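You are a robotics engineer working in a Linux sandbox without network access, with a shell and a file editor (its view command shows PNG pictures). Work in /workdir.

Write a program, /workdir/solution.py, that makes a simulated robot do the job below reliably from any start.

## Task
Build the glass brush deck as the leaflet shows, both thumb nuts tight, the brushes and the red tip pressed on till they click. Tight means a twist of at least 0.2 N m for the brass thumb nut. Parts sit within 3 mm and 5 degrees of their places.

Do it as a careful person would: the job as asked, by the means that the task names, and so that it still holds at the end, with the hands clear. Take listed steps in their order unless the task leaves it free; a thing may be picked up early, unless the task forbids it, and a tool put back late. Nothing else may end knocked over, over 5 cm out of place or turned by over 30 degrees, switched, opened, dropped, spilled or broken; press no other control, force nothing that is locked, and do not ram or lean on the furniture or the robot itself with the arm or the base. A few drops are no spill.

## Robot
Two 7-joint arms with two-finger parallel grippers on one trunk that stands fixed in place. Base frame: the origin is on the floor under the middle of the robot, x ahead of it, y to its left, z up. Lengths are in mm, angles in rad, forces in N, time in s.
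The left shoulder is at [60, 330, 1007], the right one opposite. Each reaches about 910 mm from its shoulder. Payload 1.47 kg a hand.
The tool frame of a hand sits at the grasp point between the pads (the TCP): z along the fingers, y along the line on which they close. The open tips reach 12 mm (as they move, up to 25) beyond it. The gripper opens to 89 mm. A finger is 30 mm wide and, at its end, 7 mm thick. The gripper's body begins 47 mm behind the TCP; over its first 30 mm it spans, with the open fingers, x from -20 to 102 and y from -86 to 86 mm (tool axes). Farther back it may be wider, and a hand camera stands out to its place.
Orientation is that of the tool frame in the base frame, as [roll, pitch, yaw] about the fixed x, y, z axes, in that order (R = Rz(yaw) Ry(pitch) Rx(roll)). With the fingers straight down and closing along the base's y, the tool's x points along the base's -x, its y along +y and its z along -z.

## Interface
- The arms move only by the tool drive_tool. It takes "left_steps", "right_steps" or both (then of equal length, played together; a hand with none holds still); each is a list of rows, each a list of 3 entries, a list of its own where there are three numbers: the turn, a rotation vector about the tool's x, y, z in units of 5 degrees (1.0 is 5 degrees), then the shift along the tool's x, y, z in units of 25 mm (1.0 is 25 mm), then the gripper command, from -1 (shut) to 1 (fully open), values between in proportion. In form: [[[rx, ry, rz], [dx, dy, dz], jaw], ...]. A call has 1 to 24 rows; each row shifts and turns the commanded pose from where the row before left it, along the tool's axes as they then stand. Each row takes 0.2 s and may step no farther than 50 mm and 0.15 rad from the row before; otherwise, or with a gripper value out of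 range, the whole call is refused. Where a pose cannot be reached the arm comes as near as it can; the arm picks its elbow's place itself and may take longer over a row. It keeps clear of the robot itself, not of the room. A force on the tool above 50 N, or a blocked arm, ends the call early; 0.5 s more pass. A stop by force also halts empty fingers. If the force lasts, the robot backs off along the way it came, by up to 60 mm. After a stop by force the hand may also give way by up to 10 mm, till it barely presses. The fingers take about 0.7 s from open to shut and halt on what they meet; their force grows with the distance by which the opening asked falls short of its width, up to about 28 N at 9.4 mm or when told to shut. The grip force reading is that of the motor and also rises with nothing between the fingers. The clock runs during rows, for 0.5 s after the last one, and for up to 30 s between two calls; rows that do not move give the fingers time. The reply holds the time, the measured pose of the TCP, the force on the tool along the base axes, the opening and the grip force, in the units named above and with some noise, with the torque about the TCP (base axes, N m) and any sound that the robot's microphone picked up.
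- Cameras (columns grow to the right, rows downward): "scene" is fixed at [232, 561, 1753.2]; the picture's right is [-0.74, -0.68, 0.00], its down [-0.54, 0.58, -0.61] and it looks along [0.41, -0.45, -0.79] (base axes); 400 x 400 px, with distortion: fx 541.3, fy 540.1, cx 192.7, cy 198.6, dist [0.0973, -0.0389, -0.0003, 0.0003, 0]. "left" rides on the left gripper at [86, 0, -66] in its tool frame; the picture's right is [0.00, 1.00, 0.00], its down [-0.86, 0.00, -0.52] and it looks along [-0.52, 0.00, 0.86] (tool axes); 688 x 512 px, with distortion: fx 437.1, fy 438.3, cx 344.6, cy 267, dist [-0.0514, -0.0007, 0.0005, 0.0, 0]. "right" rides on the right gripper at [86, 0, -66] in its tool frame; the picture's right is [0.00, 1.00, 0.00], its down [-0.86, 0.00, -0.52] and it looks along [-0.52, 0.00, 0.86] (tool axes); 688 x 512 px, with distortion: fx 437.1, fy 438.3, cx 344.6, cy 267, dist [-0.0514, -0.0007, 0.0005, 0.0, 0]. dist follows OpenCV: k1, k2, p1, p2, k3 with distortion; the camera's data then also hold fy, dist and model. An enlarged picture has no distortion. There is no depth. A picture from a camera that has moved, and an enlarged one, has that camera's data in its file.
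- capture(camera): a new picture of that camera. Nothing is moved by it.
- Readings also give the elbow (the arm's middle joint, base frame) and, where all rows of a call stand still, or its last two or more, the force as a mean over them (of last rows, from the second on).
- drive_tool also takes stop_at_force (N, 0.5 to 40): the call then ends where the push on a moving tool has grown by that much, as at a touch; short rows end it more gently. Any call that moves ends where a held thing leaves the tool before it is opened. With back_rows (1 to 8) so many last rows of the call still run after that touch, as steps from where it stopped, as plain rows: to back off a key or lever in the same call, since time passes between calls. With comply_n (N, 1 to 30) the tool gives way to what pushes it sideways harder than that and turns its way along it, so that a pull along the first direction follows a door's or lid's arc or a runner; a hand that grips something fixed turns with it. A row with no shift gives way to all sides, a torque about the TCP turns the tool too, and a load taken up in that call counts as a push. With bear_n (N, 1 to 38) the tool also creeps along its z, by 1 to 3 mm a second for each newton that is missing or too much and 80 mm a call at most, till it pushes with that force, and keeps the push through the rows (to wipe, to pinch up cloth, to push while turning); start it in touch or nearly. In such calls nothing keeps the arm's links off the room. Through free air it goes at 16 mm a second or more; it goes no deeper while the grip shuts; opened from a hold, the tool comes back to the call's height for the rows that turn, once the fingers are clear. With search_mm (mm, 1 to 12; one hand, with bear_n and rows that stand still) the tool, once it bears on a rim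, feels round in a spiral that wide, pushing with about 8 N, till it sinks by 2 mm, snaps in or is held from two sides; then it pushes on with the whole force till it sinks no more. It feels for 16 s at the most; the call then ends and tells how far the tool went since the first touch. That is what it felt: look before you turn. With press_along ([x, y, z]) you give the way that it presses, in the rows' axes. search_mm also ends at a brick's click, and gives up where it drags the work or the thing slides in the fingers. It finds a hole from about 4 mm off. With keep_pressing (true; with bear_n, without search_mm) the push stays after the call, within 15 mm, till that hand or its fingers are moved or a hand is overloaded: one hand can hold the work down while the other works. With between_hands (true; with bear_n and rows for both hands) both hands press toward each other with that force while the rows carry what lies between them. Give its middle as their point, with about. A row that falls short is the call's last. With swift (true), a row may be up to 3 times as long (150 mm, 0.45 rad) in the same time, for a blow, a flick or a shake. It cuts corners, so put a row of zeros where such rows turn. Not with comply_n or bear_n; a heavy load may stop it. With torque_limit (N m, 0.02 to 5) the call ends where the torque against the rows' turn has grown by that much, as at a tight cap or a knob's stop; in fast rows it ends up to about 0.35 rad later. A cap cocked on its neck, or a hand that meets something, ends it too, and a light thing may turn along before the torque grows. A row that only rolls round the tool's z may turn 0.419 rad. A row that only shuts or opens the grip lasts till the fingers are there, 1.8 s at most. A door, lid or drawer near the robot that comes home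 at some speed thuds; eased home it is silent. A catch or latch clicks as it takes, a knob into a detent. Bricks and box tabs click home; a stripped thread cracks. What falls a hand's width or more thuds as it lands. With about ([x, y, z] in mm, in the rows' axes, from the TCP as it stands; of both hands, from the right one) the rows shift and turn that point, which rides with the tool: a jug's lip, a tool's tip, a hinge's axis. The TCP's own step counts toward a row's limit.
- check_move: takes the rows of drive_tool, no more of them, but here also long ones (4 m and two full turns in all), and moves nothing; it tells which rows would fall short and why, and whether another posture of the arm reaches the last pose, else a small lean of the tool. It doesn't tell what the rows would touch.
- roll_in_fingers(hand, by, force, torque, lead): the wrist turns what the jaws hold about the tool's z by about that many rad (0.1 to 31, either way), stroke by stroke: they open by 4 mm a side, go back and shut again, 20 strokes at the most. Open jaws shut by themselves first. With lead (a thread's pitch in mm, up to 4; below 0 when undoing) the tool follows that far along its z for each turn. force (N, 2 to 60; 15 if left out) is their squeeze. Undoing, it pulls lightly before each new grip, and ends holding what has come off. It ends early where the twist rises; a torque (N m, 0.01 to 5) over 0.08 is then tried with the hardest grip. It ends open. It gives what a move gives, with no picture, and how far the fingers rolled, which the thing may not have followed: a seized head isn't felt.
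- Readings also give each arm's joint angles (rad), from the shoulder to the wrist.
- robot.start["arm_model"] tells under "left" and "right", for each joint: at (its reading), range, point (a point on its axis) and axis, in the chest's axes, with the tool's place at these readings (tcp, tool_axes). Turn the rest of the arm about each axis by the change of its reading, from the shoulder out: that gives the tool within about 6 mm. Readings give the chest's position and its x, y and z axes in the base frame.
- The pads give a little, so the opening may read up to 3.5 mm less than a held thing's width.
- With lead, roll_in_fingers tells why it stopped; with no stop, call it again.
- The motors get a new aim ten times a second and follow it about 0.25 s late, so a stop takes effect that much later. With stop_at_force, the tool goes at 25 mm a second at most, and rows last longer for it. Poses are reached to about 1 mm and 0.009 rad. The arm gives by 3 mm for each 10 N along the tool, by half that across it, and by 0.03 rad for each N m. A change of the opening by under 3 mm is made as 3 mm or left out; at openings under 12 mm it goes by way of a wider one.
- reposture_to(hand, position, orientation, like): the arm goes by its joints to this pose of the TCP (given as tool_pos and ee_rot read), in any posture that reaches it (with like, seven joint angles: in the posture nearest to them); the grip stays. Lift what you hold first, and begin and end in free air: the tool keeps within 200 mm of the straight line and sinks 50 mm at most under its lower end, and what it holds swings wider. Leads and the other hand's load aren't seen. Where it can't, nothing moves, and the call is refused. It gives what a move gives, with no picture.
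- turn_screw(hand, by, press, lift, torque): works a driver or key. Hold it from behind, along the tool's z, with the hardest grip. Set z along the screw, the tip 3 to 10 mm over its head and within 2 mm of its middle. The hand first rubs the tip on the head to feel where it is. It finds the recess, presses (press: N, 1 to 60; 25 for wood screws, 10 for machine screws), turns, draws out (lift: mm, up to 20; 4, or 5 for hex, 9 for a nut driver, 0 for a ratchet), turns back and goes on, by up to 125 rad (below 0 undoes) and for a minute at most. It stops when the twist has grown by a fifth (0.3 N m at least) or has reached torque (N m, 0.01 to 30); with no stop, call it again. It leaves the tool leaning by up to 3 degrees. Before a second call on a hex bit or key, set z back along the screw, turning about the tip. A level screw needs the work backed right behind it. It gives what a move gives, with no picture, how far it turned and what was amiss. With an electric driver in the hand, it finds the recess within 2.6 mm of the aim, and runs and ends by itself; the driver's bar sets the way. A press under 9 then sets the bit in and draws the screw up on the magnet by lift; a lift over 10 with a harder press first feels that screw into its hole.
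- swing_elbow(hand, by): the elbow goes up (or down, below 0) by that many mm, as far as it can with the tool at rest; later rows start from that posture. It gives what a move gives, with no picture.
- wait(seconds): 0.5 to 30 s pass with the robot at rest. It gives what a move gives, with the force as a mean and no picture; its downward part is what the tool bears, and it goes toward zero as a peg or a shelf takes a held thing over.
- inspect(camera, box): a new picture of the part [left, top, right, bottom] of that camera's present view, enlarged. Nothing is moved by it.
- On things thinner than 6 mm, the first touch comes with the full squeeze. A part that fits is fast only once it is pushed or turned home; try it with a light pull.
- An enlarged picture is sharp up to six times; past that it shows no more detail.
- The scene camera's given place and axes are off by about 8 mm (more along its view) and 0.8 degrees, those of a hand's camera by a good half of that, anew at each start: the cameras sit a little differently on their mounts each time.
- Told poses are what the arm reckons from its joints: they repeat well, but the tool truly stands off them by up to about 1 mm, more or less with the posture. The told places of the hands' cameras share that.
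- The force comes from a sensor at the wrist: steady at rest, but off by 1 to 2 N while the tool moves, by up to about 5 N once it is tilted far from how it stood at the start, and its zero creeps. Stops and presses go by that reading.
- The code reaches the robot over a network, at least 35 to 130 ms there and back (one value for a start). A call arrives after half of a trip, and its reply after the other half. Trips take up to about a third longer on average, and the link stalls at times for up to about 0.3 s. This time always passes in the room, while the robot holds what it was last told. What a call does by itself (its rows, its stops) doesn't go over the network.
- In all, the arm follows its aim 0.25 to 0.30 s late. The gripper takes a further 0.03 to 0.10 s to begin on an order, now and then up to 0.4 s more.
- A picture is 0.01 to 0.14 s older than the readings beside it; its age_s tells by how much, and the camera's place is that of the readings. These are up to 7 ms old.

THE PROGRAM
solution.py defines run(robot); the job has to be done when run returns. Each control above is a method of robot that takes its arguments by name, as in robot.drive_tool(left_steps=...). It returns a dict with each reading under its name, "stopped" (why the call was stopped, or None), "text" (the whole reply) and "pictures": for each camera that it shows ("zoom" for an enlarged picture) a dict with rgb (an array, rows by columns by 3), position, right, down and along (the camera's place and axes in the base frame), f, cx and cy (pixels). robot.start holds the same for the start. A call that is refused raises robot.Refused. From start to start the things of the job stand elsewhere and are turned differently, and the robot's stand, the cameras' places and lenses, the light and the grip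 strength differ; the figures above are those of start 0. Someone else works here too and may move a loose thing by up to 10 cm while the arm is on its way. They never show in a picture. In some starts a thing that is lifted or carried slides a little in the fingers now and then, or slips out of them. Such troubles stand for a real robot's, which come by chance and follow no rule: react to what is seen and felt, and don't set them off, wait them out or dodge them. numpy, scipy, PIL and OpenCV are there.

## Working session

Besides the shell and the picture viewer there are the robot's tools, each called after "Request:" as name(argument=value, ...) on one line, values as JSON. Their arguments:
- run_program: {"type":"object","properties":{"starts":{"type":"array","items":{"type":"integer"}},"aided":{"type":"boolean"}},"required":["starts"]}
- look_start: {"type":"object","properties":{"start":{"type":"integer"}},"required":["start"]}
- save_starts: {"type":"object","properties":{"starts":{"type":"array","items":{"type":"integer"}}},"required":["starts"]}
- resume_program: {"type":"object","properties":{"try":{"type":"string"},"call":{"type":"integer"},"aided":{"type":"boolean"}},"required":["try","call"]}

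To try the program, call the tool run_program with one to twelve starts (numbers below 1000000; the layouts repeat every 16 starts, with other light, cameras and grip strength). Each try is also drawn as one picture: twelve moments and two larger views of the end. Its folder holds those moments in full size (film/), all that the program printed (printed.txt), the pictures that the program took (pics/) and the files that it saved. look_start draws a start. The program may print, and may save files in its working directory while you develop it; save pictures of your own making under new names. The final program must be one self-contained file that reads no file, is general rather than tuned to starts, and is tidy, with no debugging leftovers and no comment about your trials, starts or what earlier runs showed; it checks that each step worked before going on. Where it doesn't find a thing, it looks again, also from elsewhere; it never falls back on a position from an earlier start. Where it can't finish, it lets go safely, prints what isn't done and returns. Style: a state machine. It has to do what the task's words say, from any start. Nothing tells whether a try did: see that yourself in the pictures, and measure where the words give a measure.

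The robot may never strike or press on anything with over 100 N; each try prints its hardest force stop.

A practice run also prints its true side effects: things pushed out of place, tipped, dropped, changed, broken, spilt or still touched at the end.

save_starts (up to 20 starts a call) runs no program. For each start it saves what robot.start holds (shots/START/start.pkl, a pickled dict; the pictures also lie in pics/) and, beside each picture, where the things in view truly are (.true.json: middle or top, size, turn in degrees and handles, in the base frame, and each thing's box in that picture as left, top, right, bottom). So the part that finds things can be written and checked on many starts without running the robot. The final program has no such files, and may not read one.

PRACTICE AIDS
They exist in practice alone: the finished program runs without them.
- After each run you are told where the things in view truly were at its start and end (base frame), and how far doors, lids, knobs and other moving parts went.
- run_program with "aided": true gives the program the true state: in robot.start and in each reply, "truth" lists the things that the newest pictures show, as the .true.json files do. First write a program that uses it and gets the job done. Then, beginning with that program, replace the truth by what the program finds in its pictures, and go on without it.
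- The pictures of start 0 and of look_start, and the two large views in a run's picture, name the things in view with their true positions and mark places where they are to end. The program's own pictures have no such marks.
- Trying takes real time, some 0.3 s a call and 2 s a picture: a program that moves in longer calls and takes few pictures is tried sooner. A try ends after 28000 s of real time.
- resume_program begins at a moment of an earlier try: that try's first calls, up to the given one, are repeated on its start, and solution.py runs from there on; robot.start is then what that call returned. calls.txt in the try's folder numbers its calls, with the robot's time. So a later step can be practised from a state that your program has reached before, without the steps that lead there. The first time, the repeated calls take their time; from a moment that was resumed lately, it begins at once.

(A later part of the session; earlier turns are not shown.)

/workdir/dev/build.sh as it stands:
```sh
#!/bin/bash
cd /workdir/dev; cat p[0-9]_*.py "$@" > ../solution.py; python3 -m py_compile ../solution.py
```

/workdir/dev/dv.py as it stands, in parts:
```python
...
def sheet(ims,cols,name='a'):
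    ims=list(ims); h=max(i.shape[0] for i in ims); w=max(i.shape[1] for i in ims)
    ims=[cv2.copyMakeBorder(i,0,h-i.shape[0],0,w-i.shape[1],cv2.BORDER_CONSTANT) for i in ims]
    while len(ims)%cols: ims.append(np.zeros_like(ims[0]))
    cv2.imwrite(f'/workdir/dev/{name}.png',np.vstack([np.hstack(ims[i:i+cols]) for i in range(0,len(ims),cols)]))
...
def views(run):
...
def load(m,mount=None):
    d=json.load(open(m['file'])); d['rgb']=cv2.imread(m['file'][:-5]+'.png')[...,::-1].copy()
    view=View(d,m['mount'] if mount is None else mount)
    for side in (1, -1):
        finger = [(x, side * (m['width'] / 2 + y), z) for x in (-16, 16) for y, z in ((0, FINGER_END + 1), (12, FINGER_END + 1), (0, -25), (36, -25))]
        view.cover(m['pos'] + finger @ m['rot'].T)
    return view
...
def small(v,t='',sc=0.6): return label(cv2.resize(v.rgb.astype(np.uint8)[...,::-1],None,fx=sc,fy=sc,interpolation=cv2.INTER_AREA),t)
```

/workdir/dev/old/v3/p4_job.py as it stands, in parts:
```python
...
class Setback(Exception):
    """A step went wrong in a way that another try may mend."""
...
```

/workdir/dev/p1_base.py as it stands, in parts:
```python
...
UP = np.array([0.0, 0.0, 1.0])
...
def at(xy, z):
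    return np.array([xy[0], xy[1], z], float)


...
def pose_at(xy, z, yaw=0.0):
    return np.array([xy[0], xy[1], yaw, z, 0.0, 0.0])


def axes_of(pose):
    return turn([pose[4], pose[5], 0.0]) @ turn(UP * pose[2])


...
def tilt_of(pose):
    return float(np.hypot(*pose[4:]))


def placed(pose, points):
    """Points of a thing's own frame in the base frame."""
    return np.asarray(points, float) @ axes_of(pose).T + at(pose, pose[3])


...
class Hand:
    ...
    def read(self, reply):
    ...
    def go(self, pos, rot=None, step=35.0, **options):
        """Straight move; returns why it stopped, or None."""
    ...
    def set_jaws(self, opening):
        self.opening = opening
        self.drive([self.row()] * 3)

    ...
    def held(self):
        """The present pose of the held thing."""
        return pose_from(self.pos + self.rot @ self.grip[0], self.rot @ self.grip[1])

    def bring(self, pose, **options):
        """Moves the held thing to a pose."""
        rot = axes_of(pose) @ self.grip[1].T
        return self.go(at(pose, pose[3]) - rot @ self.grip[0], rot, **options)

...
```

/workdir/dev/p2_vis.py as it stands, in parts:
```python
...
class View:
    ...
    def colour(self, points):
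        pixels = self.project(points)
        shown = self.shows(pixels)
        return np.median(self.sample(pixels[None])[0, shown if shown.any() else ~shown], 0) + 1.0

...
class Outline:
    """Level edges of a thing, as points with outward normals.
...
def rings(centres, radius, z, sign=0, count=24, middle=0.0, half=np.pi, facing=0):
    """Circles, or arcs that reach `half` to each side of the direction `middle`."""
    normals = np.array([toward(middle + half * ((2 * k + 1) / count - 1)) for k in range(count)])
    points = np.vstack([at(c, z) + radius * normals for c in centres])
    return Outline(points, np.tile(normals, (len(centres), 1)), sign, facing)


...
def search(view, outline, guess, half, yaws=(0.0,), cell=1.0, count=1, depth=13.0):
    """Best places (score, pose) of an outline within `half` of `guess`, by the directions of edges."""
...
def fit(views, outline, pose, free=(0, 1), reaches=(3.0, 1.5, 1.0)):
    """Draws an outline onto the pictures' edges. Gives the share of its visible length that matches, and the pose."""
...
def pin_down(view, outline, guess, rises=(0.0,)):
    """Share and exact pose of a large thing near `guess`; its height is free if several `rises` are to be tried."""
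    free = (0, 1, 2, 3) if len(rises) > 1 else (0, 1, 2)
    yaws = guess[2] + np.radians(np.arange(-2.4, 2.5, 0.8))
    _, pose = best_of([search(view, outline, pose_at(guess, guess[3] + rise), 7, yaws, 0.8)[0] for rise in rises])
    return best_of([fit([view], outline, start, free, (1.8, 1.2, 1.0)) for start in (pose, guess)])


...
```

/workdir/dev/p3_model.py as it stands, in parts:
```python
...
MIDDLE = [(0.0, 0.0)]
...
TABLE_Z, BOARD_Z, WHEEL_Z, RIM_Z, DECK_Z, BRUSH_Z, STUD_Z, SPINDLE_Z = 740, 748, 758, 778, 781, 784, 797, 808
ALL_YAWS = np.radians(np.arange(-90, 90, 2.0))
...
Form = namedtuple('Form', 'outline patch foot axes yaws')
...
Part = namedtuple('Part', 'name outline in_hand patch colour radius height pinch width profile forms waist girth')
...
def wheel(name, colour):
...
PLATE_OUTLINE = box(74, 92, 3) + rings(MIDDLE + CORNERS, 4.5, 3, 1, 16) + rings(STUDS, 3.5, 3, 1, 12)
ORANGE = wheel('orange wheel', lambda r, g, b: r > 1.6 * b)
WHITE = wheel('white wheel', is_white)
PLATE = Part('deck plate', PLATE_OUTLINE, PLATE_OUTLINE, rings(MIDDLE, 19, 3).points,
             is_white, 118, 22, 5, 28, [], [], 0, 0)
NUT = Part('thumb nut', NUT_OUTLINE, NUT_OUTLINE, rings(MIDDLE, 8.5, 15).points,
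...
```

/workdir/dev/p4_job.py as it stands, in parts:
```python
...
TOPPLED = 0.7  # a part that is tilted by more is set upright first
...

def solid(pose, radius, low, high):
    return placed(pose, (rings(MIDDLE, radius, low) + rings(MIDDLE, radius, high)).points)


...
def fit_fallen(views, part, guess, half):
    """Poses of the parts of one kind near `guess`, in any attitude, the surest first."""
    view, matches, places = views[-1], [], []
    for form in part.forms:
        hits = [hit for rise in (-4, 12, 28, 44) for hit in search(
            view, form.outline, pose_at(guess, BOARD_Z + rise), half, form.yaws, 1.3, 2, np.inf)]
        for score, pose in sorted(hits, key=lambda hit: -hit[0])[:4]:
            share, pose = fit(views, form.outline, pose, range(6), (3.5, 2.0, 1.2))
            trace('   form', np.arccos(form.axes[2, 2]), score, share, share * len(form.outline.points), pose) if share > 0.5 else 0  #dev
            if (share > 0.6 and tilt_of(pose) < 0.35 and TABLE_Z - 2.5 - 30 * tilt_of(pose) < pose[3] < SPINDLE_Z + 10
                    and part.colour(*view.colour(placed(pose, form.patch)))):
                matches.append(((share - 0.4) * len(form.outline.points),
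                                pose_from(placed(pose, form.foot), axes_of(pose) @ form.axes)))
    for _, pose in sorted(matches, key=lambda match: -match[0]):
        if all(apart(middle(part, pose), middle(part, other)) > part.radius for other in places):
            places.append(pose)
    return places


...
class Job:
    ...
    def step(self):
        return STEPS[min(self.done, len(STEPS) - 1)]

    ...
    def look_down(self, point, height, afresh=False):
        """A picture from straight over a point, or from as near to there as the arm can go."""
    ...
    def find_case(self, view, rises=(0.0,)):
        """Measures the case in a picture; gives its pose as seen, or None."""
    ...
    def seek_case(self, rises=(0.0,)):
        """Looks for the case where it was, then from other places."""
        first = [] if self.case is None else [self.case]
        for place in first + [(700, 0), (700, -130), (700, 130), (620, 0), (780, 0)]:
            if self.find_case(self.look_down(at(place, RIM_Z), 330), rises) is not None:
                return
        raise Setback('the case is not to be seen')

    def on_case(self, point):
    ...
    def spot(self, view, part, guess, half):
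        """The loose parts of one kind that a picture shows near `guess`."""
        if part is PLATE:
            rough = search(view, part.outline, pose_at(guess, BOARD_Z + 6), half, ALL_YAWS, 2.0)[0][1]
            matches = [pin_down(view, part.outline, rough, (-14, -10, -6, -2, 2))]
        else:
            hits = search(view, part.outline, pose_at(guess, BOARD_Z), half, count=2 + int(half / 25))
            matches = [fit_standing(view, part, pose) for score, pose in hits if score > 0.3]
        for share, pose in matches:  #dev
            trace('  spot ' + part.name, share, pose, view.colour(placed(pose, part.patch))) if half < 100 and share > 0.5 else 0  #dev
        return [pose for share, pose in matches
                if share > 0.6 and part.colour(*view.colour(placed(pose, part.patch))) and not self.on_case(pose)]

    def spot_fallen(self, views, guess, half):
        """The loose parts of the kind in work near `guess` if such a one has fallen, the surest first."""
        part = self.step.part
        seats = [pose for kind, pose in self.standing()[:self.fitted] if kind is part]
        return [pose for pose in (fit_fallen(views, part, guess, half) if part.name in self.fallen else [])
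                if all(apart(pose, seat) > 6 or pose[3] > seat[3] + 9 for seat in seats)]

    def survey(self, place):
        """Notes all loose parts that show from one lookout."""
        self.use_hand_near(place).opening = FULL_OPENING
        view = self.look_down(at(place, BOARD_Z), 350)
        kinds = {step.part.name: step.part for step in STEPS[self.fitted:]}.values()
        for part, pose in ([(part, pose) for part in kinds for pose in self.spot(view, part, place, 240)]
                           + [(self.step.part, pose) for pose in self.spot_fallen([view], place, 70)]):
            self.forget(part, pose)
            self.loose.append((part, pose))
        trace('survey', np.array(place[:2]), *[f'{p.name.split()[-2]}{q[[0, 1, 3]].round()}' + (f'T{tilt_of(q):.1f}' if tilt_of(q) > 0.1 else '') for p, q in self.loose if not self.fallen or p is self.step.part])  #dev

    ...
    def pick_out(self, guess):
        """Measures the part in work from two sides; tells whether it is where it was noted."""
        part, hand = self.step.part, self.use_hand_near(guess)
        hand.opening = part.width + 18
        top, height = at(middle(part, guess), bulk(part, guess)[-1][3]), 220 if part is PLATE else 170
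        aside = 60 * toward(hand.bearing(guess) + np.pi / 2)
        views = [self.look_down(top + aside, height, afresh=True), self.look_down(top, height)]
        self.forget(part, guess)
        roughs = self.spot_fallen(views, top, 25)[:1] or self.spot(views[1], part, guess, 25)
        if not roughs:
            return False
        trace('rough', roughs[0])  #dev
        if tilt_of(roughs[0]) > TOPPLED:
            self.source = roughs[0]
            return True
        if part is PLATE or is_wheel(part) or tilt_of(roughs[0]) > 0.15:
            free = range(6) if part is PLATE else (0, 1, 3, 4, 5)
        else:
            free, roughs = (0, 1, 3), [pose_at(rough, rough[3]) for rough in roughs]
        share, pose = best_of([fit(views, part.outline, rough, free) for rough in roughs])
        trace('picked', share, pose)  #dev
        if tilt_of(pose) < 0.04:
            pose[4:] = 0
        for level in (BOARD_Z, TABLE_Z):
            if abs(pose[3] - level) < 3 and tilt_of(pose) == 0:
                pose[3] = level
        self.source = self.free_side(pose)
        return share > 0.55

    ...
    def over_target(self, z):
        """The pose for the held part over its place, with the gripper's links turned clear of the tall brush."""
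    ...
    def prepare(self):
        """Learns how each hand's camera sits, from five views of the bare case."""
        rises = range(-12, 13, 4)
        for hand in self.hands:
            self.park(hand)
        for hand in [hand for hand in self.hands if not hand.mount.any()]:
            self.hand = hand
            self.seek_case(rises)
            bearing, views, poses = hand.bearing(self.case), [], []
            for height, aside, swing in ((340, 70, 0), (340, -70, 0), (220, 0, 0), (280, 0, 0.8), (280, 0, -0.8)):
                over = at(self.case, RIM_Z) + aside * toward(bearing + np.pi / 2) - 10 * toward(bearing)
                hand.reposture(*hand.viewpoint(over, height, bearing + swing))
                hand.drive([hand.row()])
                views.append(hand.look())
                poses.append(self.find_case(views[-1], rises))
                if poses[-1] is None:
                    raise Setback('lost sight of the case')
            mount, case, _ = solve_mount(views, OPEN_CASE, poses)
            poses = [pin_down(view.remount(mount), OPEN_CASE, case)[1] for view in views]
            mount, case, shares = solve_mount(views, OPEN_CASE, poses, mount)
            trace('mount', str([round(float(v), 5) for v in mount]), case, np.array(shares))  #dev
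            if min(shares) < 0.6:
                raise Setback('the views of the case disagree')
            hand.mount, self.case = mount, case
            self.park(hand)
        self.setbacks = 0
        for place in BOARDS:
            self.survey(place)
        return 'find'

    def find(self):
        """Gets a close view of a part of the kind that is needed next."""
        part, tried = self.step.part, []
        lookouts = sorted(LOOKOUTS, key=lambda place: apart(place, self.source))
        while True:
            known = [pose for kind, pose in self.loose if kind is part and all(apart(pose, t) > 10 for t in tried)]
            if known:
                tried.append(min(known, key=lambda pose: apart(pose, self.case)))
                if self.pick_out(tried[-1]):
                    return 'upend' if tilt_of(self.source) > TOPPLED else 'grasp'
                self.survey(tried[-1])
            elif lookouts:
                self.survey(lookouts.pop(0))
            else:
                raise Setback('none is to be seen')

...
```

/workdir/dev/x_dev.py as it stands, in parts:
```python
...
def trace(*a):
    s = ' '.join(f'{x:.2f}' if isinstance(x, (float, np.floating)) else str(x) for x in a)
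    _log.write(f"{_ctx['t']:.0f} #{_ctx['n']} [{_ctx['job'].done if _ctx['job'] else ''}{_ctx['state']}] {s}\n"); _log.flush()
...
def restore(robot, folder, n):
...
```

View /workdir/dev/a.png

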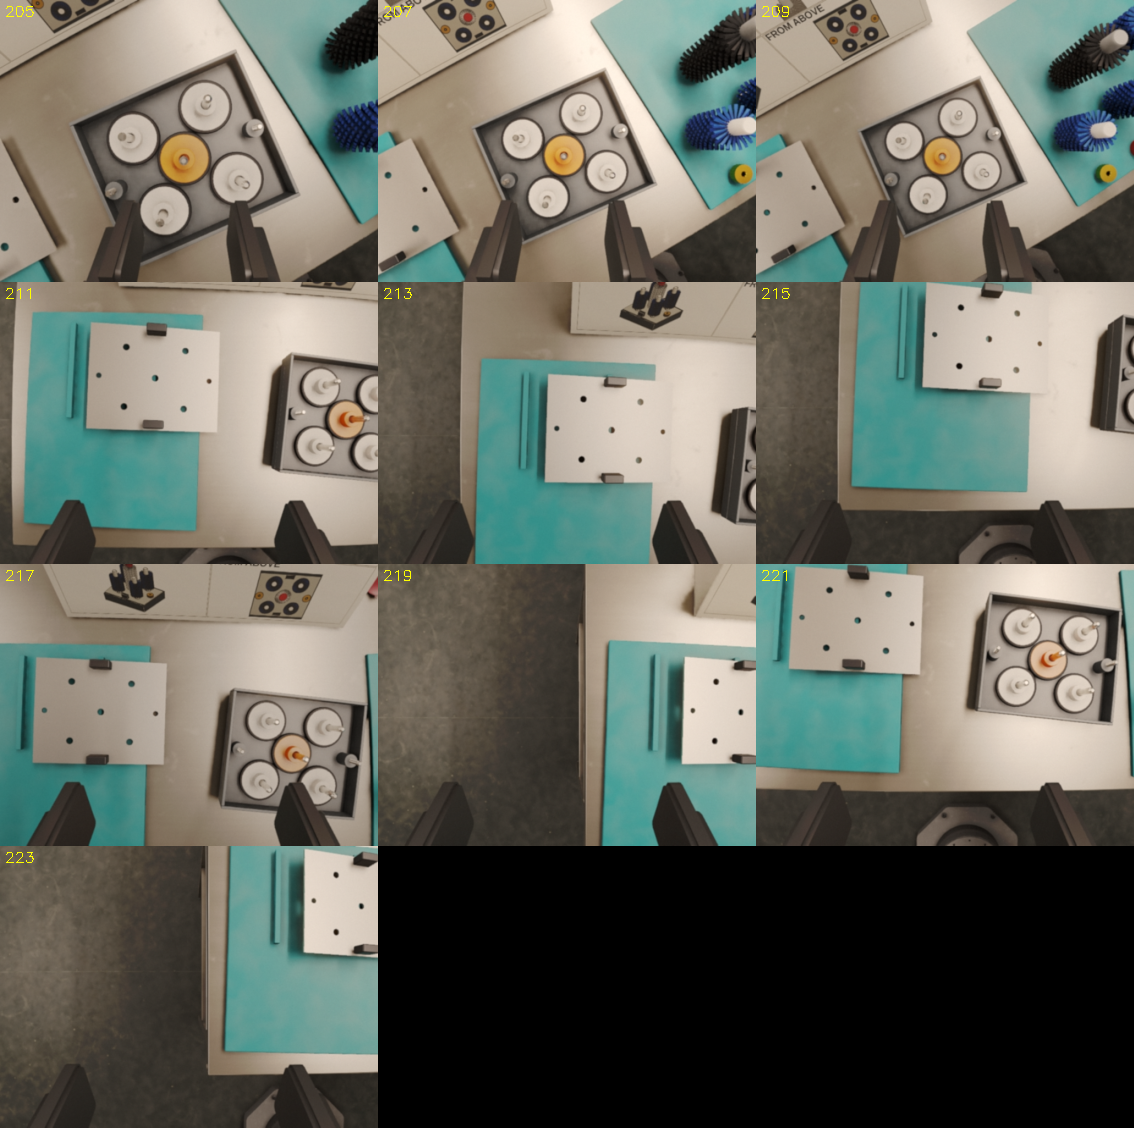

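```bash
cd /workdir/dev; cat > t21.py <<'E'
from dv import *
import time
vs=[m for m in views('035_start41') if 209<=m['n']<=221]
for m in vs:
    v=load(m)
    t=time.time()
    hits=search(v,PLATE.outline,pose_at(v.pos,BOARD_Z+6),240,ALL_YAWS,2.0,3)
    print(m['n'],m['state'],v.pos,m['case'][:3],'%.1f s'%(time.time()-t))
    for s,r in hits:
        t=time.time()
        sh,p=fit([v],PLATE.outline,r,range(6),(6,3.5,2,1.2,1.0))
        print('    %.2f'%s,r[:3],'%.2f'%sh,p,v.colour(placed(p,PLATE.patch)),'%.1f s'%(time.time()-t))
E
python3 t21.py; grep -n "picked\|rough" ../runs/035_start41/log.txt | sed -n 1,14p; grep "\[5" ../runs/035_start41/log.txt | cut -c1-200 | head -20
```

```text
209 recover [ 718.64  -58.18 1109.35] [711.82 -48.89  -0.11] 2.3 s
    0.56 [706.64 -38.18  -0.07] 0.44 [705.55 -39.59  -0.09 759.35  -0.07   0.05] [201.71 154.28  66.99] 0.1 s
    0.48 [708.64 -54.18  -0.1 ] 0.53 [708.26 -50.32  -0.1  757.94  -0.03   0.01] [204.73 160.32  86.16] 0.1 s
    0.41 [722.64 -42.18  -0.1 ] 0.47 [721.42 -44.    -0.11 750.77  -0.04  -0.02] [199.42 149.17  61.1 ] 0.1 s
211 recover [ 695.72  174.3  1098.46] [711.96 -49.    -0.11] 2.2 s
    0.79 [771.72 224.3   -0.03] 0.97 [770.47 223.47  -0.03 756.47   0.12  -0.01] [195.35 183.9  171.62] 0.1 s
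    0.51 [707.72 -25.7   -0.1 ] 0.47 [707.83 -25.77  -0.11 756.05   0.07  -0.03] [175.11 162.06 134.33] 0.1 s
    0.47 [703.72 -51.7   -0.1 ] 0.52 [705.54 -50.82  -0.11 756.92   0.06   0.01] [200.58 162.8  124.46] 0.1 s
213 find [ 769.32  285.7  1099.06] [711.96 -49.    -0.11] 2.2 s
    0.70 [771.32 223.7   -0.03] 0.81 [770.84 223.76  -0.03 756.89   0.13  -0.01] [217.9  204.94 192.36] 0.1 s
    0.34 [771.32 257.7   -0.03] 0.45 [772.31 256.33  -0.03 761.36   0.12   0.03] [208.28 196.3  184.69] 0.0 s
    0.32 [777.32 275.7    1.54] 0.33 [777.85 276.88   1.54 752.96  -0.     0.01] [202.66 190.52 178.38] 0.1 s
215 find [ 638.72  285.41 1098.46] [711.96 -49.    -0.11] 2.0 s
    0.71 [770.72 223.41  -0.07] 0.79 [770.3  223.92  -0.03 756.43   0.12  -0.01] [219.46 206.66 193.49] 0.1 s
    0.40 [626.72 259.41  -0.03] 0.48 [626.34 253.01  -0.04 742.45   0.03   0.03] [ 97.79 153.2  145.66] 0.0 s
    0.35 [630.72 325.41  -0.07] 0.42 [628.81 326.81  -0.04 746.16   0.06  -0.03] [ 73.02 148.29 141.25] 0.1 s
217 find [ 769.02   96.   1100.66] [711.96 -49.    -0.11] 2.0 s
    0.67 [771.02 224.    -0.03] 0.95 [770.51 223.08  -0.03 756.85   0.12  -0.  ] [163.24 150.89 137.36] 0.1 s
    0.52 [719.02 -46.    -0.1 ] 0.58 [718.81 -44.26  -0.1  756.62   0.04  -0.01] [174.46 124.19  95.47] 0.1 s
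    0.41 [717.02 -80.    -0.1 ] 0.42 [716.58 -77.04  -0.11 758.47   0.01   0.14] [156.2  143.58 132.76] 0.1 s
219 find [ 769.22  475.1  1098.16] [711.96 -49.    -0.11] 2.0 s
    0.42 [779.22 383.1    1.54] 0.50 [771.72 388.02   1.58 777.26   0.16  -0.07] [113.64 167.29 159.08] 0.1 s
    0.31 [775.22 275.1    1.54] 0.42 [774.18 280.89   1.54 763.47  -0.     0.  ] [232.57 218.73 205.62] 0.1 s
    0.30 [779.22 353.1    1.54] 0.39 [782.23 346.87   1.54 741.43   0.01  -0.04] [111.31 158.63 151.14] 0.1 s
221 find [ 637.32   96.2  1099.15] [711.96 -49.    -0.11] 1.9 s
    0.68 [771.32 224.2   -0.07] 0.97 [770.07 223.39  -0.03 756.57   0.12  -0.  ] [191.02 177.01 161.42] 0.0 s
    0.64 [705.32 -45.8   -0.1 ] 0.58 [703.83 -45.04  -0.1  761.38   0.13  -0.02] [213.08 172.8  140.17] 0.1 s
    0.48 [703.32 -25.8   -0.1 ] 0.31 [706.11 -27.93  -0.1  743.02  -0.1   -0.06] [193.89 176.23 160.16] 0.1 s
18:87 #52 [0find] picked 0.92 [663.11 290.61   0.   747.74   0.01   0.  ]
27:119 #79 [1find] picked 0.93 [660.33 201.76   0.   748.35   0.     0.  ]
36:148 #102 [2find] picked 0.89 [584.66 248.67   0.   748.03  -0.     0.01]
48:179 #126 [2find] picked 0.89 [583.11 246.07   0.   748.13   0.     0.  ]
57:206 #148 [3find] picked 0.72 [587.55 337.52   0.   747.59   0.     0.  ]
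66:233 #167 [4find] picked 0.91 [666.   379.71   0.   748.73   0.     0.01]
75:265 #192 [5find] picked 0.95 [782.97 286.85  -0.03 756.45   0.     0.  ]
69 #42 [0prepare] survey orange[663. 291. 751.] white[660. 204. 752.] white[586. 250. 752.] white[588. 337. 753.] white[665. 378. 753.] deck[782. 287. 757.]
76 #46 [0prepare] survey orange[663. 291. 751.] white[660. 204. 752.] white[586. 250. 752.] white[588. 337. 753.] white[665. 378. 753.] deck[782. 287. 757.] thumb[ 575. -386.  748.] thumb[ 568. -246. 
148 #102 [2find]   spot white wheel 0.96 [584.69 248.46   0.   748.98   0.     0.  ] [207.95 195.78 182.8 ]
148 #102 [2find] picked 0.89 [584.66 248.67   0.   748.03  -0.     0.01]
159 #112 [2carry] !! left [577.8 249.4 860.9] 0.00 {'stopped': 'stopped in row 4 (left hand): the held thing left the tool; the commanded pose is now the measured one'}
171 #122 [2recover] survey thumb[ 575. -386.  748.] thumb[ 568. -246.  747.] black[ 729. -264.  748.] red[ 573. -315.  754.] blue[ 651. -312.  750.] blue[ 647. -226.  752.] blue[ 730. -352.  754.] blu
179 #126 [2find]   spot white wheel 0.93 [583.1  245.87   0.   749.01   0.     0.  ] [208.94 196.5  183.64]
179 #126 [2find] picked 0.89 [583.11 246.07   0.   748.13   0.     0.  ]
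206 #148 [3find]   spot white wheel 0.95 [587.44 337.18   0.   749.06   0.     0.  ] [214.55 202.01 188.93]
206 #148 [3find] picked 0.72 [587.55 337.52   0.   747.59   0.     0.  ]
265 #192 [5find]   spot deck plate 0.93 [782.98 286.86  -0.03 756.44   0.     0.  ] [189.24 175.06 160.73]
265 #192 [5find] picked 0.95 [782.97 286.85  -0.03 756.45   0.     0.  ]
270 #196 [5grasp] hover 0.94 [ 0.03 -0.3  -0.    0.    0.    0.  ]
273 #199 [5grasp] in hand 0.96 [-0.03 -0.7   0.01 -0.69 -0.    0.  ] 28.10
276 #201 [5carry] !! left [686.5 177.9 856.9] 0.00 {'stopped': 'stopped in row 5 (left hand): the held thing left the tool; the commanded pose is now the measured one'}
276 #201 [5carry] SETBACK it is not in the jaws as it should be
282 #205 [5recover] case 0.61 [711.77 -48.93  -0.11   0.     0.     0.  ]
282 #205 [5recover] in place 0.65 [-2.5  0.1] 1.43 [199.34 154.73  76.5 ]
283 #207 [5recover] case 0.59 [711.82 -48.89  -0.11   0.     0.     0.  ]
283 #207 [5recover] in place 0.64 [0.22 1.02] -5.92 [219.64 174.03  90.03]
```

```bash
cd /workdir/dev; cp -r p[1-4]_*.py old/ 2>/dev/null; mkdir -p old/v4; cp p[1-4]_*.py old/v4/
python3 - <<'E'
import re
s=open('p4_job.py').read()
s=s.replace("""            rough = search(view, part.outline, pose_at(guess, BOARD_Z + 6), half, ALL_YAWS, 2.0)[0][1]
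            matches = [pin_down(view, part.outline, rough, (-14, -10, -6, -2, 2))]
""","""            hits = search(view, part.outline, pose_at(guess, BOARD_Z + 6), half, ALL_YAWS, 2.0, 2)
            matches = [fit([view], part.outline, pose, range(6), (6.0, 3.5, 2.0, 1.2, 1.0)) for _, pose in hits]
""")
s=s.replace("""share, pose = fit(views, form.outline, pose, range(6), (3.5, 2.0, 1.2))""","""share, pose = fit(views, form.outline, pose, range(6), (3 + part.radius / 25, 3.0, 2.0, 1.2))""")
open('p4_job.py','w').write(s)
s=open('p3_model.py').read()
s=s.replace("""ORANGE = wheel(""","""PLATE_PATCH = rings(MIDDLE, 19, 3).points
PLATE_FORMS = [Form(PLATE_OUTLINE, PLATE_PATCH, np.zeros(3), np.eye(3), ALL_YAWS)]
ORANGE = wheel(""")
s=s.replace("""PLATE = Part('deck plate', PLATE_OUTLINE, PLATE_OUTLINE, rings(MIDDLE, 19, 3).points,
             is_white, 118, 22, 5, 28, [], [], 0, 0)""","""PLATE = Part('deck plate', PLATE_OUTLINE, PLATE_OUTLINE, PLATE_PATCH, is_white, 118, 22, 5, 28, [], PLATE_FORMS, 0, 0)""")
open('p3_model.py','w').write(s)
E
cat > t22.py <<'E'
from dv import *
for st in range(39,51):
    vs=views(f'035_start{st}')
    sv=[m for m in vs if m['state']=='prepare'][-2]
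    fv=[m for m in vs if m['state']=='find' and m['done']==5][1]
    out=[]
    for m,g,half in ((sv,(630,290),240),(fv,None,25)):
        v=load(m)
        hits=search(v,PLATE.outline,pose_at(g or out[0][1],BOARD_Z+6),half,ALL_YAWS,2.0,2)
        r=[fit([v],PLATE.outline,p,range(6),(6,3.5,2,1.2,1.0)) for _,p in hits]
        out.append(r[0]); print(st,'%.2f'%r[0][0],r[0][1],'| %.2f'%r[1][0],r[1][1][:2])
E
python3 t22.py
cat > x21.py <<'E'

def run(robot):
    job = restore(robot, '030_start25', 161)
    fractions = [0.4, 0.55, 0.7, 0.82, 0.93]
    job.fallen = set()
    carry = job.carry
    def fake():
        if not fractions: return carry()
        f = fractions.pop(0); hand = job.hand
        start = job.bays[0][1]; goal = job.over_target(822)
        hand.go(hand.pos + UP * (830 + 118 * np.sin(tilt_of(hand.held())) - hand.held()[3]), step=25)
        mid = start + f * (goal - start); mid[3] = 822; mid[4:] = 0
        hand.bring(mid, step=25)
        trace('DROP', f, hand.held())
        hand.set_jaws(50)
        job.setbacks = 0
        raise Setback('dropped')
    job.carry = fake
    adv = job.advance
    job.advance = lambda: (adv(), None)[1]
    job.run()
E
./build.sh x_dev.py x21.py
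```

```text
39 1.00 [787.81 295.38   0.05 755.74  -0.     0.  ] | 0.48 [636.82 256.55]
39 0.92 [788.36 295.17   0.05 755.77  -0.     0.  ] | 0.52 [799.75 295.67]
40 1.00 [777.24 293.25   0.06 756.01  -0.    -0.  ] | 0.44 [627.82 257.85]
40 0.93 [777.24 293.39   0.06 755.6   -0.     0.  ] | 0.53 [789.07 294.06]
41 0.98 [782.34 287.41  -0.03 756.59   0.     0.  ] | 0.53 [633.71 321.41]
41 0.93 [782.98 286.86  -0.03 756.45  -0.     0.  ] | 0.51 [794.6 286.4]
42 1.00 [780.92 286.78  -0.06 756.48  -0.     0.  ] | 0.53 [629.61 266.08]
42 0.93 [781.31 287.11  -0.06 755.97  -0.    -0.  ] | 0.53 [792.79 286.37]
43 1.00 [777.2  298.79   0.04 756.58  -0.     0.  ] | 0.51 [628.73 262.88]
43 0.92 [778.17 298.25   0.04 756.36   0.     0.  ] | 0.52 [789.39 298.61]
44 1.00 [778.94 282.58  -0.01 756.2   -0.     0.01] | 0.51 [629.25 312.92]
44 0.92 [779.41 282.14  -0.01 756.13  -0.     0.  ] | 0.50 [790.52 281.93]
45 1.00 [793.49 285.49  -0.06 756.66  -0.    -0.  ] | 0.48 [639.24 261.78]
45 0.92 [793.94 286.1   -0.06 755.9   -0.    -0.  ] | 0.52 [805.09 285.41]
46 1.00 [778.53 293.35  -0.02 755.46  -0.     0.  ] | 0.42 [627.56 262.61]
46 0.92 [779.13 293.82  -0.02 755.71  -0.     0.  ] | 0.52 [790.26 293.62]
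47 1.00 [793.43 285.59  -0.06 756.44  -0.    -0.  ] | 0.44 [640.   260.48]
47 0.93 [793.77 285.88  -0.06 755.97   0.     0.  ] | 0.53 [804.9  285.21]Traceback (most recent call last):
  File "/workdir/dev/t22.py", line 5, in <module>
    fv=[m for m in vs if m['state']=='find' and m['done']==5][1]
       ~~~~~~~~~~~~~~~~~~~~~~~~~~~~~~~~~~~~~~~~~~~~~~~~~~~~~~^^^
IndexError: list index out of range
```

Request:
resume_program(try="030_start25", call=161)

```text
start 25: the program ran to its end; ended at 586 s after 215 calls; force stops 0; side effects: none; picture: runs/042_start25/film.png
truly, at the start (base frame, mm): brush deck case middle [712.0, -47.0, 774.0], turned -96.0 degrees; orange drive wheel middle [663.0, 293.0, 758.0], turned -92.0 degrees; white drive wheel middle [666.0, 382.0, 758.0], turned -92.0 degrees; white drive wheel middle [661.0, 204.0, 758.0], turned -92.0 degrees; white drive wheel middle [588.0, 340.0, 758.0], turned -92.0 degrees; white drive wheel middle [585.0, 251.0, 758.0], turned -92.0 degrees; deck plate middle [783.0, 289.0, 767.0], turned -92.0 degrees; tall black glass brush middle [729.0, -264.0, 814.0], turned -87.0 degrees; short blue glass brush middle [647.0, -225.0, 799.0], turned -87.0 degrees; short blue glass brush middle [651.0, -313.0, 799.0], turned -87.0 degrees; short blue glass brush middle [655.0, -401.0, 799.0], turned -87.0 degrees; short blue glass brush middle [733.0, -354.0, 799.0], turned -87.0 degrees; red brush tip middle [571.0, -317.0, 760.0], turned -87.0 degrees; brass thumb nut middle [568.0, -247.0, 756.0], turned -87.0 degrees; brass thumb nut middle [574.0, -386.0, 756.0], turned -87.0 degrees; brush board middle [706.0, -310.0, 753.0], turned -87.0 degrees
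truly, at the end (base frame, mm): brush deck case middle [712.0, -47.0, 774.0], turned -96.0 degrees; orange drive wheel middle [712.0, -47.0, 768.0], turned -118.0 degrees; white drive wheel middle [667.0, -85.0, 768.0], turned -132.0 degrees; white drive wheel middle [759.0, -9.0, 768.0], turned -101.0 degrees; white drive wheel middle [750.0, -94.0, 768.0], turned -124.0 degrees; white drive wheel middle [675.0, 0.0, 768.0], turned -111.0 degrees; deck plate middle [717.0, -23.0, 819.0], turned -96.0 degrees; tall black glass brush middle [729.0, -264.0, 814.0], turned -87.0 degrees; short blue glass brush middle [647.0, -225.0, 799.0], turned -87.0 degrees; short blue glass brush middle [651.0, -313.0, 799.0], turned -87.0 degrees; short blue glass brush middle [655.0, -401.0, 799.0], turned -87.0 degrees; short blue glass brush middle [733.0, -354.0, 799.0], turned -87.0 degrees; red brush tip middle [571.0, -317.0, 760.0], turned -87.0 degrees; brass thumb nut middle [568.0, -247.0, 756.0], turned -87.0 degrees; brass thumb nut middle [574.0, -386.0, 756.0], turned -87.0 degrees; brush board middle [706.0, -310.0, 753.0], turned -87.0 degrees
deck plate, carry: dropped
deck plate, carry: dropped
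deck plate, carry: dropped
deck plate, carry: dropped
deck plate, carry: dropped
deck plate, recover: the case is not to be seen
deck plate, recover: the case is not to be seen
deck plate, recover: the case is not to be seen
deck plate, recover: the case is not to be seen
deck plate, recover: the case is not to be seen
not done: deck plate
not done: thumb nut
not done: thumb nut
not done: tall black brush
not done: red tip
not done: short blue brush
not done: short blue brush
not done: short blue brush
not done: short blue brush
```

```bash
cd /workdir/dev; cut -c1-170 ../runs/042_start25/log.txt | grep -v '   form\|survey\|hover\|in hand' | head -64; python3 - <<'E'
from dv import *
vs=[m for m in views('042_start25') if m['state']=='recover']
seen=[];ims=[];last=-9
for m in vs:
    if m['n']-last>6: ims.append(small(load(m),m['n'],0.55))
    last=m['n']
sheet(ims[:6],3)
E
```

```text
212 #167 [5find]   spot deck plate 0.93 [784.04 287.89  -0.03 756.26  -0.    -0.  ] [197.07 197.49 189.29]
212 #167 [5find]   spot deck plate 0.51 [795.42 287.42  -0.03 756.31   0.    -0.  ] [197.69 198.22 190.22]
212 #167 [5find] rough [784.04 287.89  -0.03 756.26  -0.    -0.  ]
212 #167 [5find] picked 0.95 [784.04 287.77  -0.03 756.29   0.    -0.  ]
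221 #174 [5carry] DROP 0.40 [755.71 154.22  -0.06 822.1   -0.    -0.  ]
222 #175 [5carry] SETBACK dropped
227 #179 [5recover] case 0.56 [712.89 -48.39  -0.11   0.     0.     0.  ]
227 #179 [5recover] in place 0.66 [-2.68  0.21] 1.30 [183.53 157.42  88.02]
228 #181 [5recover] case 0.60 [712.95 -47.9   -0.11   0.     0.     0.  ]
228 #181 [5recover] in place 0.57 [-0.15  1.79] -3.42 [216.13 186.31 108.5 ]
230 #183 [5recover] case 0.94 [712.8  -48.26  -0.11   0.     0.     0.  ]
247 #191 [5find] rough [752.24 152.66  -0.06 749.24   0.1   -0.  ]
247 #191 [5find] picked 0.86 [752.24 152.66  -0.06 749.24   0.1   -0.  ]
260 #199 [5carry] DROP 0.55 [745.26 102.62  -0.07 821.65  -0.    -0.  ]
261 #200 [5carry] SETBACK dropped
266 #204 [5recover] case 0.50 [712.88 -48.47  -0.11   0.     0.     0.  ]
266 #204 [5recover] in place 0.44 [-1.61 -1.67] -3.55 [221.41 191.14 115.3 ]
267 #206 [5recover] case 0.54 [712.73 -48.19  -0.11   0.     0.     0.  ]
267 #206 [5recover] in place 0.60 [0.13 0.97] -6.24 [203.7  174.53 100.6 ]
268 #208 [5recover] case 0.72 [712.69 -48.3   -0.11   0.     0.     0.  ]
285 #216 [5find] rough [740.8  106.35  -0.03 774.14  -0.29   0.01]
285 #216 [5find] picked 0.87 [740.8  106.35  -0.03 774.14  -0.29   0.01]
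298 #223 [5carry] DROP 0.70 [734.91  53.04  -0.08 822.88   0.     0.  ]
299 #224 [5carry] SETBACK dropped
303 #228 [5recover] case 0.43 [713.35 -44.26  -0.11   0.     0.     0.  ]
303 #228 [5recover] in place 0.52 [-2.4   0.54] 0.95 [191.69 162.72  92.7 ]
306 #230 [5recover] case 0.48 [712.68 -48.45  -0.11   0.     0.     0.  ]
306 #230 [5recover] in place 0.51 [0.15 1.02] -5.96 [210.62 179.03 104.41]
308 #232 [5recover] case 0.66 [712.63 -48.25  -0.11   0.     0.     0.  ]
328 #240 [5find]   spot deck plate 0.73 [728.71  74.18  -0.03 777.13  -0.4    0.  ] [212.27 216.07 211.38]
328 #240 [5find] rough [728.71  74.18  -0.03 777.13  -0.4    0.  ]
328 #240 [5find] picked 0.77 [728.87  73.99  -0.04 777.45  -0.42   0.02]
343 #248 [5carry] DROP 0.82 [725.79  12.15  -0.09 821.41  -0.     0.  ]
344 #249 [5carry] SETBACK dropped
348 #253 [5recover] case 0.45 [712.83 -48.22  -0.11   0.     0.     0.  ]
348 #253 [5recover] in place 0.39 [-1.37 -2.11] -4.63 [215.33 184.66 109.46]
350 #255 [5recover] case 0.50 [712.97 -48.27  -0.11   0.     0.     0.  ]
350 #255 [5recover] in place 0.50 [0.17 0.94] -6.31 [203.22 173.68 100.2 ]
351 #257 [5recover] case 0.66 [712.76 -48.2   -0.11   0.     0.     0.  ]
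404 #271 [5find]   spot deck plate 0.71 [730.83  73.76  -0.02 777.1   -0.41   0.01] [201.62 206.02 201.42]
404 #271 [5find] rough [730.83  73.76  -0.02 777.1   -0.41   0.01]
404 #271 [5find] picked 0.86 [730.85  73.76  -0.02 777.35  -0.42   0.01]
423 #282 [5carry] DROP 0.93 [717.95 -25.23  -0.1  822.38  -0.    -0.  ]
424 #283 [5carry] SETBACK dropped
429 #287 [5recover] case 0.14 [802.24 -12.23  -0.04   0.     0.     0.  ]
429 #287 [5recover] in place 0.25 [-1.89 -1.83] -3.73 [207.56 210.13 204.22]
432 #289 [5recover] case 0.24 [809.63  43.28  -0.03   0.     0.     0.  ]
432 #289 [5recover] in place 0.23 [ 0.45 -1.37] -1.30 [204.74 207.37 201.48]
435 #291 [5recover] case 0.26 [811.51  48.27  -0.04   0.     0.     0.  ]
438 #293 [5recover] case 0.36 [709.01 -47.71  -0.11   0.     0.     0.  ]
442 #295 [5recover] case 0.49 [712.11 -48.23  -0.1    0.     0.     0.  ]
446 #297 [5recover] case 0.23 [801.24 135.39   1.54   0.     0.     0.  ]
450 #299 [5recover] case 0.41 [712.17 -47.86  -0.11   0.     0.     0.  ]
454 #301 [5recover] case 0.51 [713.12 -48.45  -0.11   0.     0.     0.  ]
454 #301 [5recover] SETBACK the case is not to be seen
460 #305 [5recover] case 0.24 [718.54 -88.86  -1.53   0.     0.     0.  ]
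460 #305 [5recover] in place 0.23 [0.67 0.96] 4.46 [200.17 202.58 197.41]
463 #307 [5recover] case 0.22 [809.46  31.08  -0.04   0.     0.     0.  ]
463 #307 [5recover] in place 0.23 [ 0.59 -1.24] -1.07 [210.81 212.44 207.29]
466 #309 [5recover] case 0.25 [813.65  48.54  -0.04   0.     0.     0.  ]
469 #311 [5recover] case 0.34 [708.95 -47.7   -0.11   0.     0.     0.  ]
473 #313 [5recover] case 0.41 [714.17 -48.26  -0.11   0.     0.     0.  ]
477 #315 [5recover] case 0.23 [801.34 135.39   1.54   0.     0.     0.  ]
481 #317 [5recover] case 0.41 [712.08 -48.08  -0.11   0.     0.     0.  ]
```

View /workdir/dev/a.png

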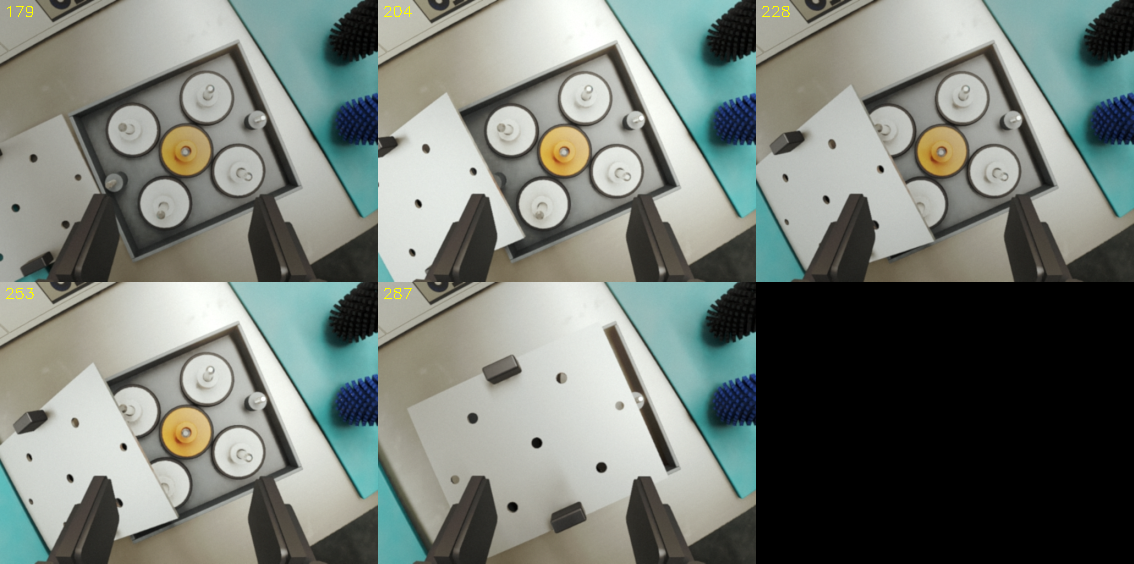

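```bash
cd /workdir/dev; python3 - <<'E'
s=open('p3_model.py').read()
s=s.replace("""PLATE_PATCH = rings(MIDDLE, 19, 3).points
PLATE_FORMS = [Form(PLATE_OUTLINE, PLATE_PATCH, np.zeros(3), np.eye(3), ALL_YAWS)]
""","""PLATE_PATCH = rings(MIDDLE, 19, 3).points
PLATE_FORMS = [Form(Outline(*PLATE_OUTLINE.at(pose), PLATE_OUTLINE.sign), placed(pose, PLATE_PATCH), UP * pose[3],
                    axes_of(pose), np.arange(0, yaws, 0.06))
               for pose, yaws in (((0,) * 6, np.pi), ((0, 0, 0, 33, 0.36, 0), 2 * np.pi), ((0, 0, 0, 26, 0, 0.36), 2 * np.pi))]
""")
open('p3_model.py','w').write(s)
s=open('p4_job.py').read()
s=s.replace("""form.yaws, 1.3, 2, np.inf)]""","""form.yaws, 1.1 + part.radius / 130, 2, np.inf)]""")
open('p4_job.py','w').write(s)
E
cat > t23.py <<'E'
from dv import *
import time
vs=[m for m in views('042_start25') if m['state'] in('recover','find') and m['n'] in (185,210,234,236,259,261,263,291,293)]
for m in vs:
    v=load(m); t=time.time()
    r=fit_fallen([v],PLATE,v.pos,70)
    print(m['n'],v.pos,r,'%.1f s'%(time.time()-t))
E
python3 t23.py
```

```text
185 [ 687.33  154.4  1094.3 ] [array([752.08, 152.49,   3.08, 749.7 ,   0.1 ,  -0.  ])] 10.1 s
210 [ 675.    105.14 1094.63] [array([740.32, 106.43,   3.11, 774.05,  -0.29,   0.01])] 9.2 s
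234 [ 664.26   56.36 1094.32] [array([728.4 ,  73.71,   3.11, 777.86,  -0.42,   0.01])] 9.3 s
259 [ 656.36   16.04 1094.41] [] 9.4 s
261 [ 602.94   -4.3  1095.01] [] 9.1 s
263 [ 723.52   -4.6  1094.29] [] 9.3 s
291 [ 715.41  -52.56 1105.12] [array([717.18, -24.71,   3.04, 808.04,  -0.  ,  -0.  ])] 9.0 s
293 [ 703.37   -3.66 1104.21] [array([717.11, -24.22,   3.04, 808.49,  -0.  ,   0.  ])] 9.5 s
```

```bash
cd /workdir/dev; python3 - <<'E'
s=open('p4_job.py').read()
s=s.replace("""        \"\"\"Looks for the case where it was, then from other places.\"\"\"
        first = [] if self.case is None else [self.case]
        for place in first + [(700, 0), (700, -130), (700, 130), (620, 0), (780, 0)]:
            if self.find_case(self.look_down(at(place, RIM_Z), 330), rises) is not None:
                return
        raise Setback('the case is not to be seen')
""","""        \"\"\"Looks for the case where it was, then from other places; tells whether it was seen.\"\"\"
        places = ([] if self.case is None else [self.case]) + [(700, 0), (700, -130), (700, 130), (620, 0), (780, 0)]
        return any(self.find_case(self.look_down(at(place, RIM_Z), 330), rises) is not None for place in places)
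""")
s=s.replace("""            self.seek_case(rises)
            bearing""","""            if not self.seek_case(rises):
                raise Setback('the case is not to be seen')
            bearing""")
s=s.replace("self.spot_fallen([view], place, 70)","self.spot_fallen([view], place, 60 + self.step.part.radius / 2)")
s=s.replace("""def solid(pose""","""def is_toppled(part, pose):
    return part is not PLATE and tilt_of(pose) > TOPPLED


def solid(pose""")
s=s.replace("if tilt_of(roughs[0]) > TOPPLED:","if is_toppled(part, roughs[0]):")
s=s.replace("'upend' if tilt_of(self.source) > TOPPLED else","'upend' if is_toppled(part, self.source) else")
open('p4_job.py','w').write(s)
E
cat > x22.py <<'E'

def run(robot):
    job = restore(robot, '042_start25', 283)
    job.hand.read(robot.start)
    adv = job.advance
    job.advance = lambda: (adv(), None)[1]
    job.run()
E
./build.sh x_dev.py x22.py; python3 -c "
import pickle;print({k:v['state'] for k,v in pickle.load(open('/workdir/runs/042_start25/snaps.pkl','rb')).items()})"; head -5 ../runs/042_start25/calls.txt; grep -n "^ *28[2-4]" ../runs/042_start25/calls.txt | cut -c1-200
```

```text
{161: 'find', 167: 'grasp', 172: 'carry', 175: 'recover', 185: 'find', 191: 'grasp', 197: 'carry', 200: 'recover', 210: 'find', 216: 'grasp', 221: 'carry', 224: 'recover', 234: 'find', 240: 'grasp', 246: 'carry', 249: 'recover', 259: 'find', 271: 'grasp', 280: 'carry', 283: 'recover', 301: 'recover', 319: 'recover', 337: 'recover', 355: 'recover', 373: 'finish'}
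1 3.8 s reposture_to
2 7.5 s reposture_to
3 10.3 s drive_tool
4 10.3 s capture
5 13.2 s reposture_to
282:282 422.8 s drive_tool
283:283 424.2 s drive_tool
284:284 425.6 s drive_tool
```

Request:
resume_program(try="042_start25", call=283)

```text
start 25: the program ran to its end; ended at 527 s after 44 calls; force stops 0; side effects: none; picture: runs/043_start25/film.png
truly, at the start (base frame, mm): brush deck case middle [712.0, -47.0, 774.0], turned -96.0 degrees; orange drive wheel middle [663.0, 293.0, 758.0], turned -92.0 degrees; white drive wheel middle [666.0, 382.0, 758.0], turned -92.0 degrees; white drive wheel middle [661.0, 204.0, 758.0], turned -92.0 degrees; white drive wheel middle [588.0, 340.0, 758.0], turned -92.0 degrees; white drive wheel middle [585.0, 251.0, 758.0], turned -92.0 degrees; deck plate middle [783.0, 289.0, 767.0], turned -92.0 degrees; tall black glass brush middle [729.0, -264.0, 814.0], turned -87.0 degrees; short blue glass brush middle [647.0, -225.0, 799.0], turned -87.0 degrees; short blue glass brush middle [651.0, -313.0, 799.0], turned -87.0 degrees; short blue glass brush middle [655.0, -401.0, 799.0], turned -87.0 degrees; short blue glass brush middle [733.0, -354.0, 799.0], turned -87.0 degrees; red brush tip middle [571.0, -317.0, 760.0], turned -87.0 degrees; brass thumb nut middle [568.0, -247.0, 756.0], turned -87.0 degrees; brass thumb nut middle [574.0, -386.0, 756.0], turned -87.0 degrees; brush board middle [706.0, -310.0, 753.0], turned -87.0 degrees
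truly, at the end (base frame, mm): brush deck case middle [711.0, -47.0, 774.0], turned -96.0 degrees; orange drive wheel middle [711.0, -48.0, 768.0], turned -117.0 degrees; white drive wheel middle [758.0, -9.0, 768.0], turned -100.0 degrees; white drive wheel middle [749.0, -94.0, 768.0], turned -124.0 degrees; white drive wheel middle [674.0, -1.0, 768.0], turned -111.0 degrees; deck plate middle [710.0, -48.0, 789.0], turned -96.0 degrees; tall black glass brush middle [729.0, -264.0, 814.0], turned -87.0 degrees; short blue glass brush middle [647.0, -225.0, 799.0], turned -87.0 degrees; short blue glass brush middle [651.0, -313.0, 799.0], turned -87.0 degrees; red brush tip middle [571.0, -317.0, 760.0], turned -87.0 degrees; brass thumb nut middle [568.0, -247.0, 756.0], turned -87.0 degrees; brass thumb nut middle [574.0, -386.0, 756.0], turned -87.0 degrees; brush board middle [706.0, -310.0, 753.0], turned -87.0 degrees; drive wheel board middle [713.0, 292.0, 748.0], turned -92.0 degrees; brush deck leaflet middle [1004.0, 70.0, 873.0], turned -92.0 degrees; wine red napkin middle [994.0, -306.0, 757.0], its own corners [[950.0, -199.0, 741.0], [1083.0, -253.0, 749.0], [1035.0, -420.0, 741.0], [881.0, -365.0, 741.0]], 38% lying open
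not done: thumb nut
not done: thumb nut
not done: tall black brush
not done: red tip
not done: short blue brush
not done: short blue brush
not done: short blue brush
not done: short blue brush
```

```bash
cd /workdir; cut -c1-170 runs/043_start25/log.txt | grep -v '   form' | tail -22
```

```text
430 #287 [5recover] case 0.19 [803.02  26.28  -0.03   0.     0.     0.  ]
430 #287 [5recover] in place 0.25 [1.   1.04] 4.45 [198.43 201.7  196.66]
433 #289 [5recover] case 0.17 [809.33  30.9   -0.04   0.     0.     0.  ]
433 #289 [5recover] in place 0.24 [ 0.61 -1.25] -0.91 [200.34 203.82 198.49]
436 #291 [5recover] case 0.25 [813.61  48.51  -0.04   0.     0.     0.  ]
440 #293 [5recover] case 0.35 [709.22 -47.69  -0.11   0.     0.     0.  ]
443 #295 [5recover] case 0.46 [712.65 -47.95  -0.1    0.     0.     0.  ]
447 #297 [5recover] case 0.23 [776.05 239.83  -0.03   0.     0.     0.  ]
451 #299 [5recover] case 0.40 [711.87 -47.99  -0.11   0.     0.     0.  ]
454 #301 [5recover] case 0.51 [713.2  -48.03  -0.11   0.     0.     0.  ]
461 #304 [5recover] survey [646.  -16.8] deck[715. -23. 808.]
483 #310 [5find] rough [715.32 -23.12   3.04 807.95  -0.    -0.  ]
483 #310 [5find] picked 0.85 [715.32 -23.12   3.04 807.95  -0.    -0.  ]
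492 #312 [5grasp] hover 0.86 [ 0.17  0.04 -0.    0.    0.    0.  ]
496 #315 [5grasp] in hand 0.80 [ 0.33  0.5  -0.01  0.08  0.    0.  ] 28.10
498 #318 [5carry] in hand 0.78 [-0.01  0.13  0.    0.32 -0.   -0.  ] 28.10
500 #320 [5insert] lower [712.28 -47.59  -0.11 806.09  -0.     0.  ] 778 [-0.4  1.1 -2.7]
502 #321 [5insert] lower [712.13 -47.23  -0.11 799.24  -0.    -0.  ] 778 [ 0.   0.7 -2.9]
521 #322 [5insert] lower [710.32 -48.41  -0.11 780.68  -0.01  -0.05] 778 [0.94 3.05 4.05]
527 #327 [5release] case 0.63 [709.88 -48.65  -0.1    0.     0.     0.  ]
527 #327 [5release] in place 0.71 [-0.89  0.33] 0.74 [212.92 214.07 207.  ]
```

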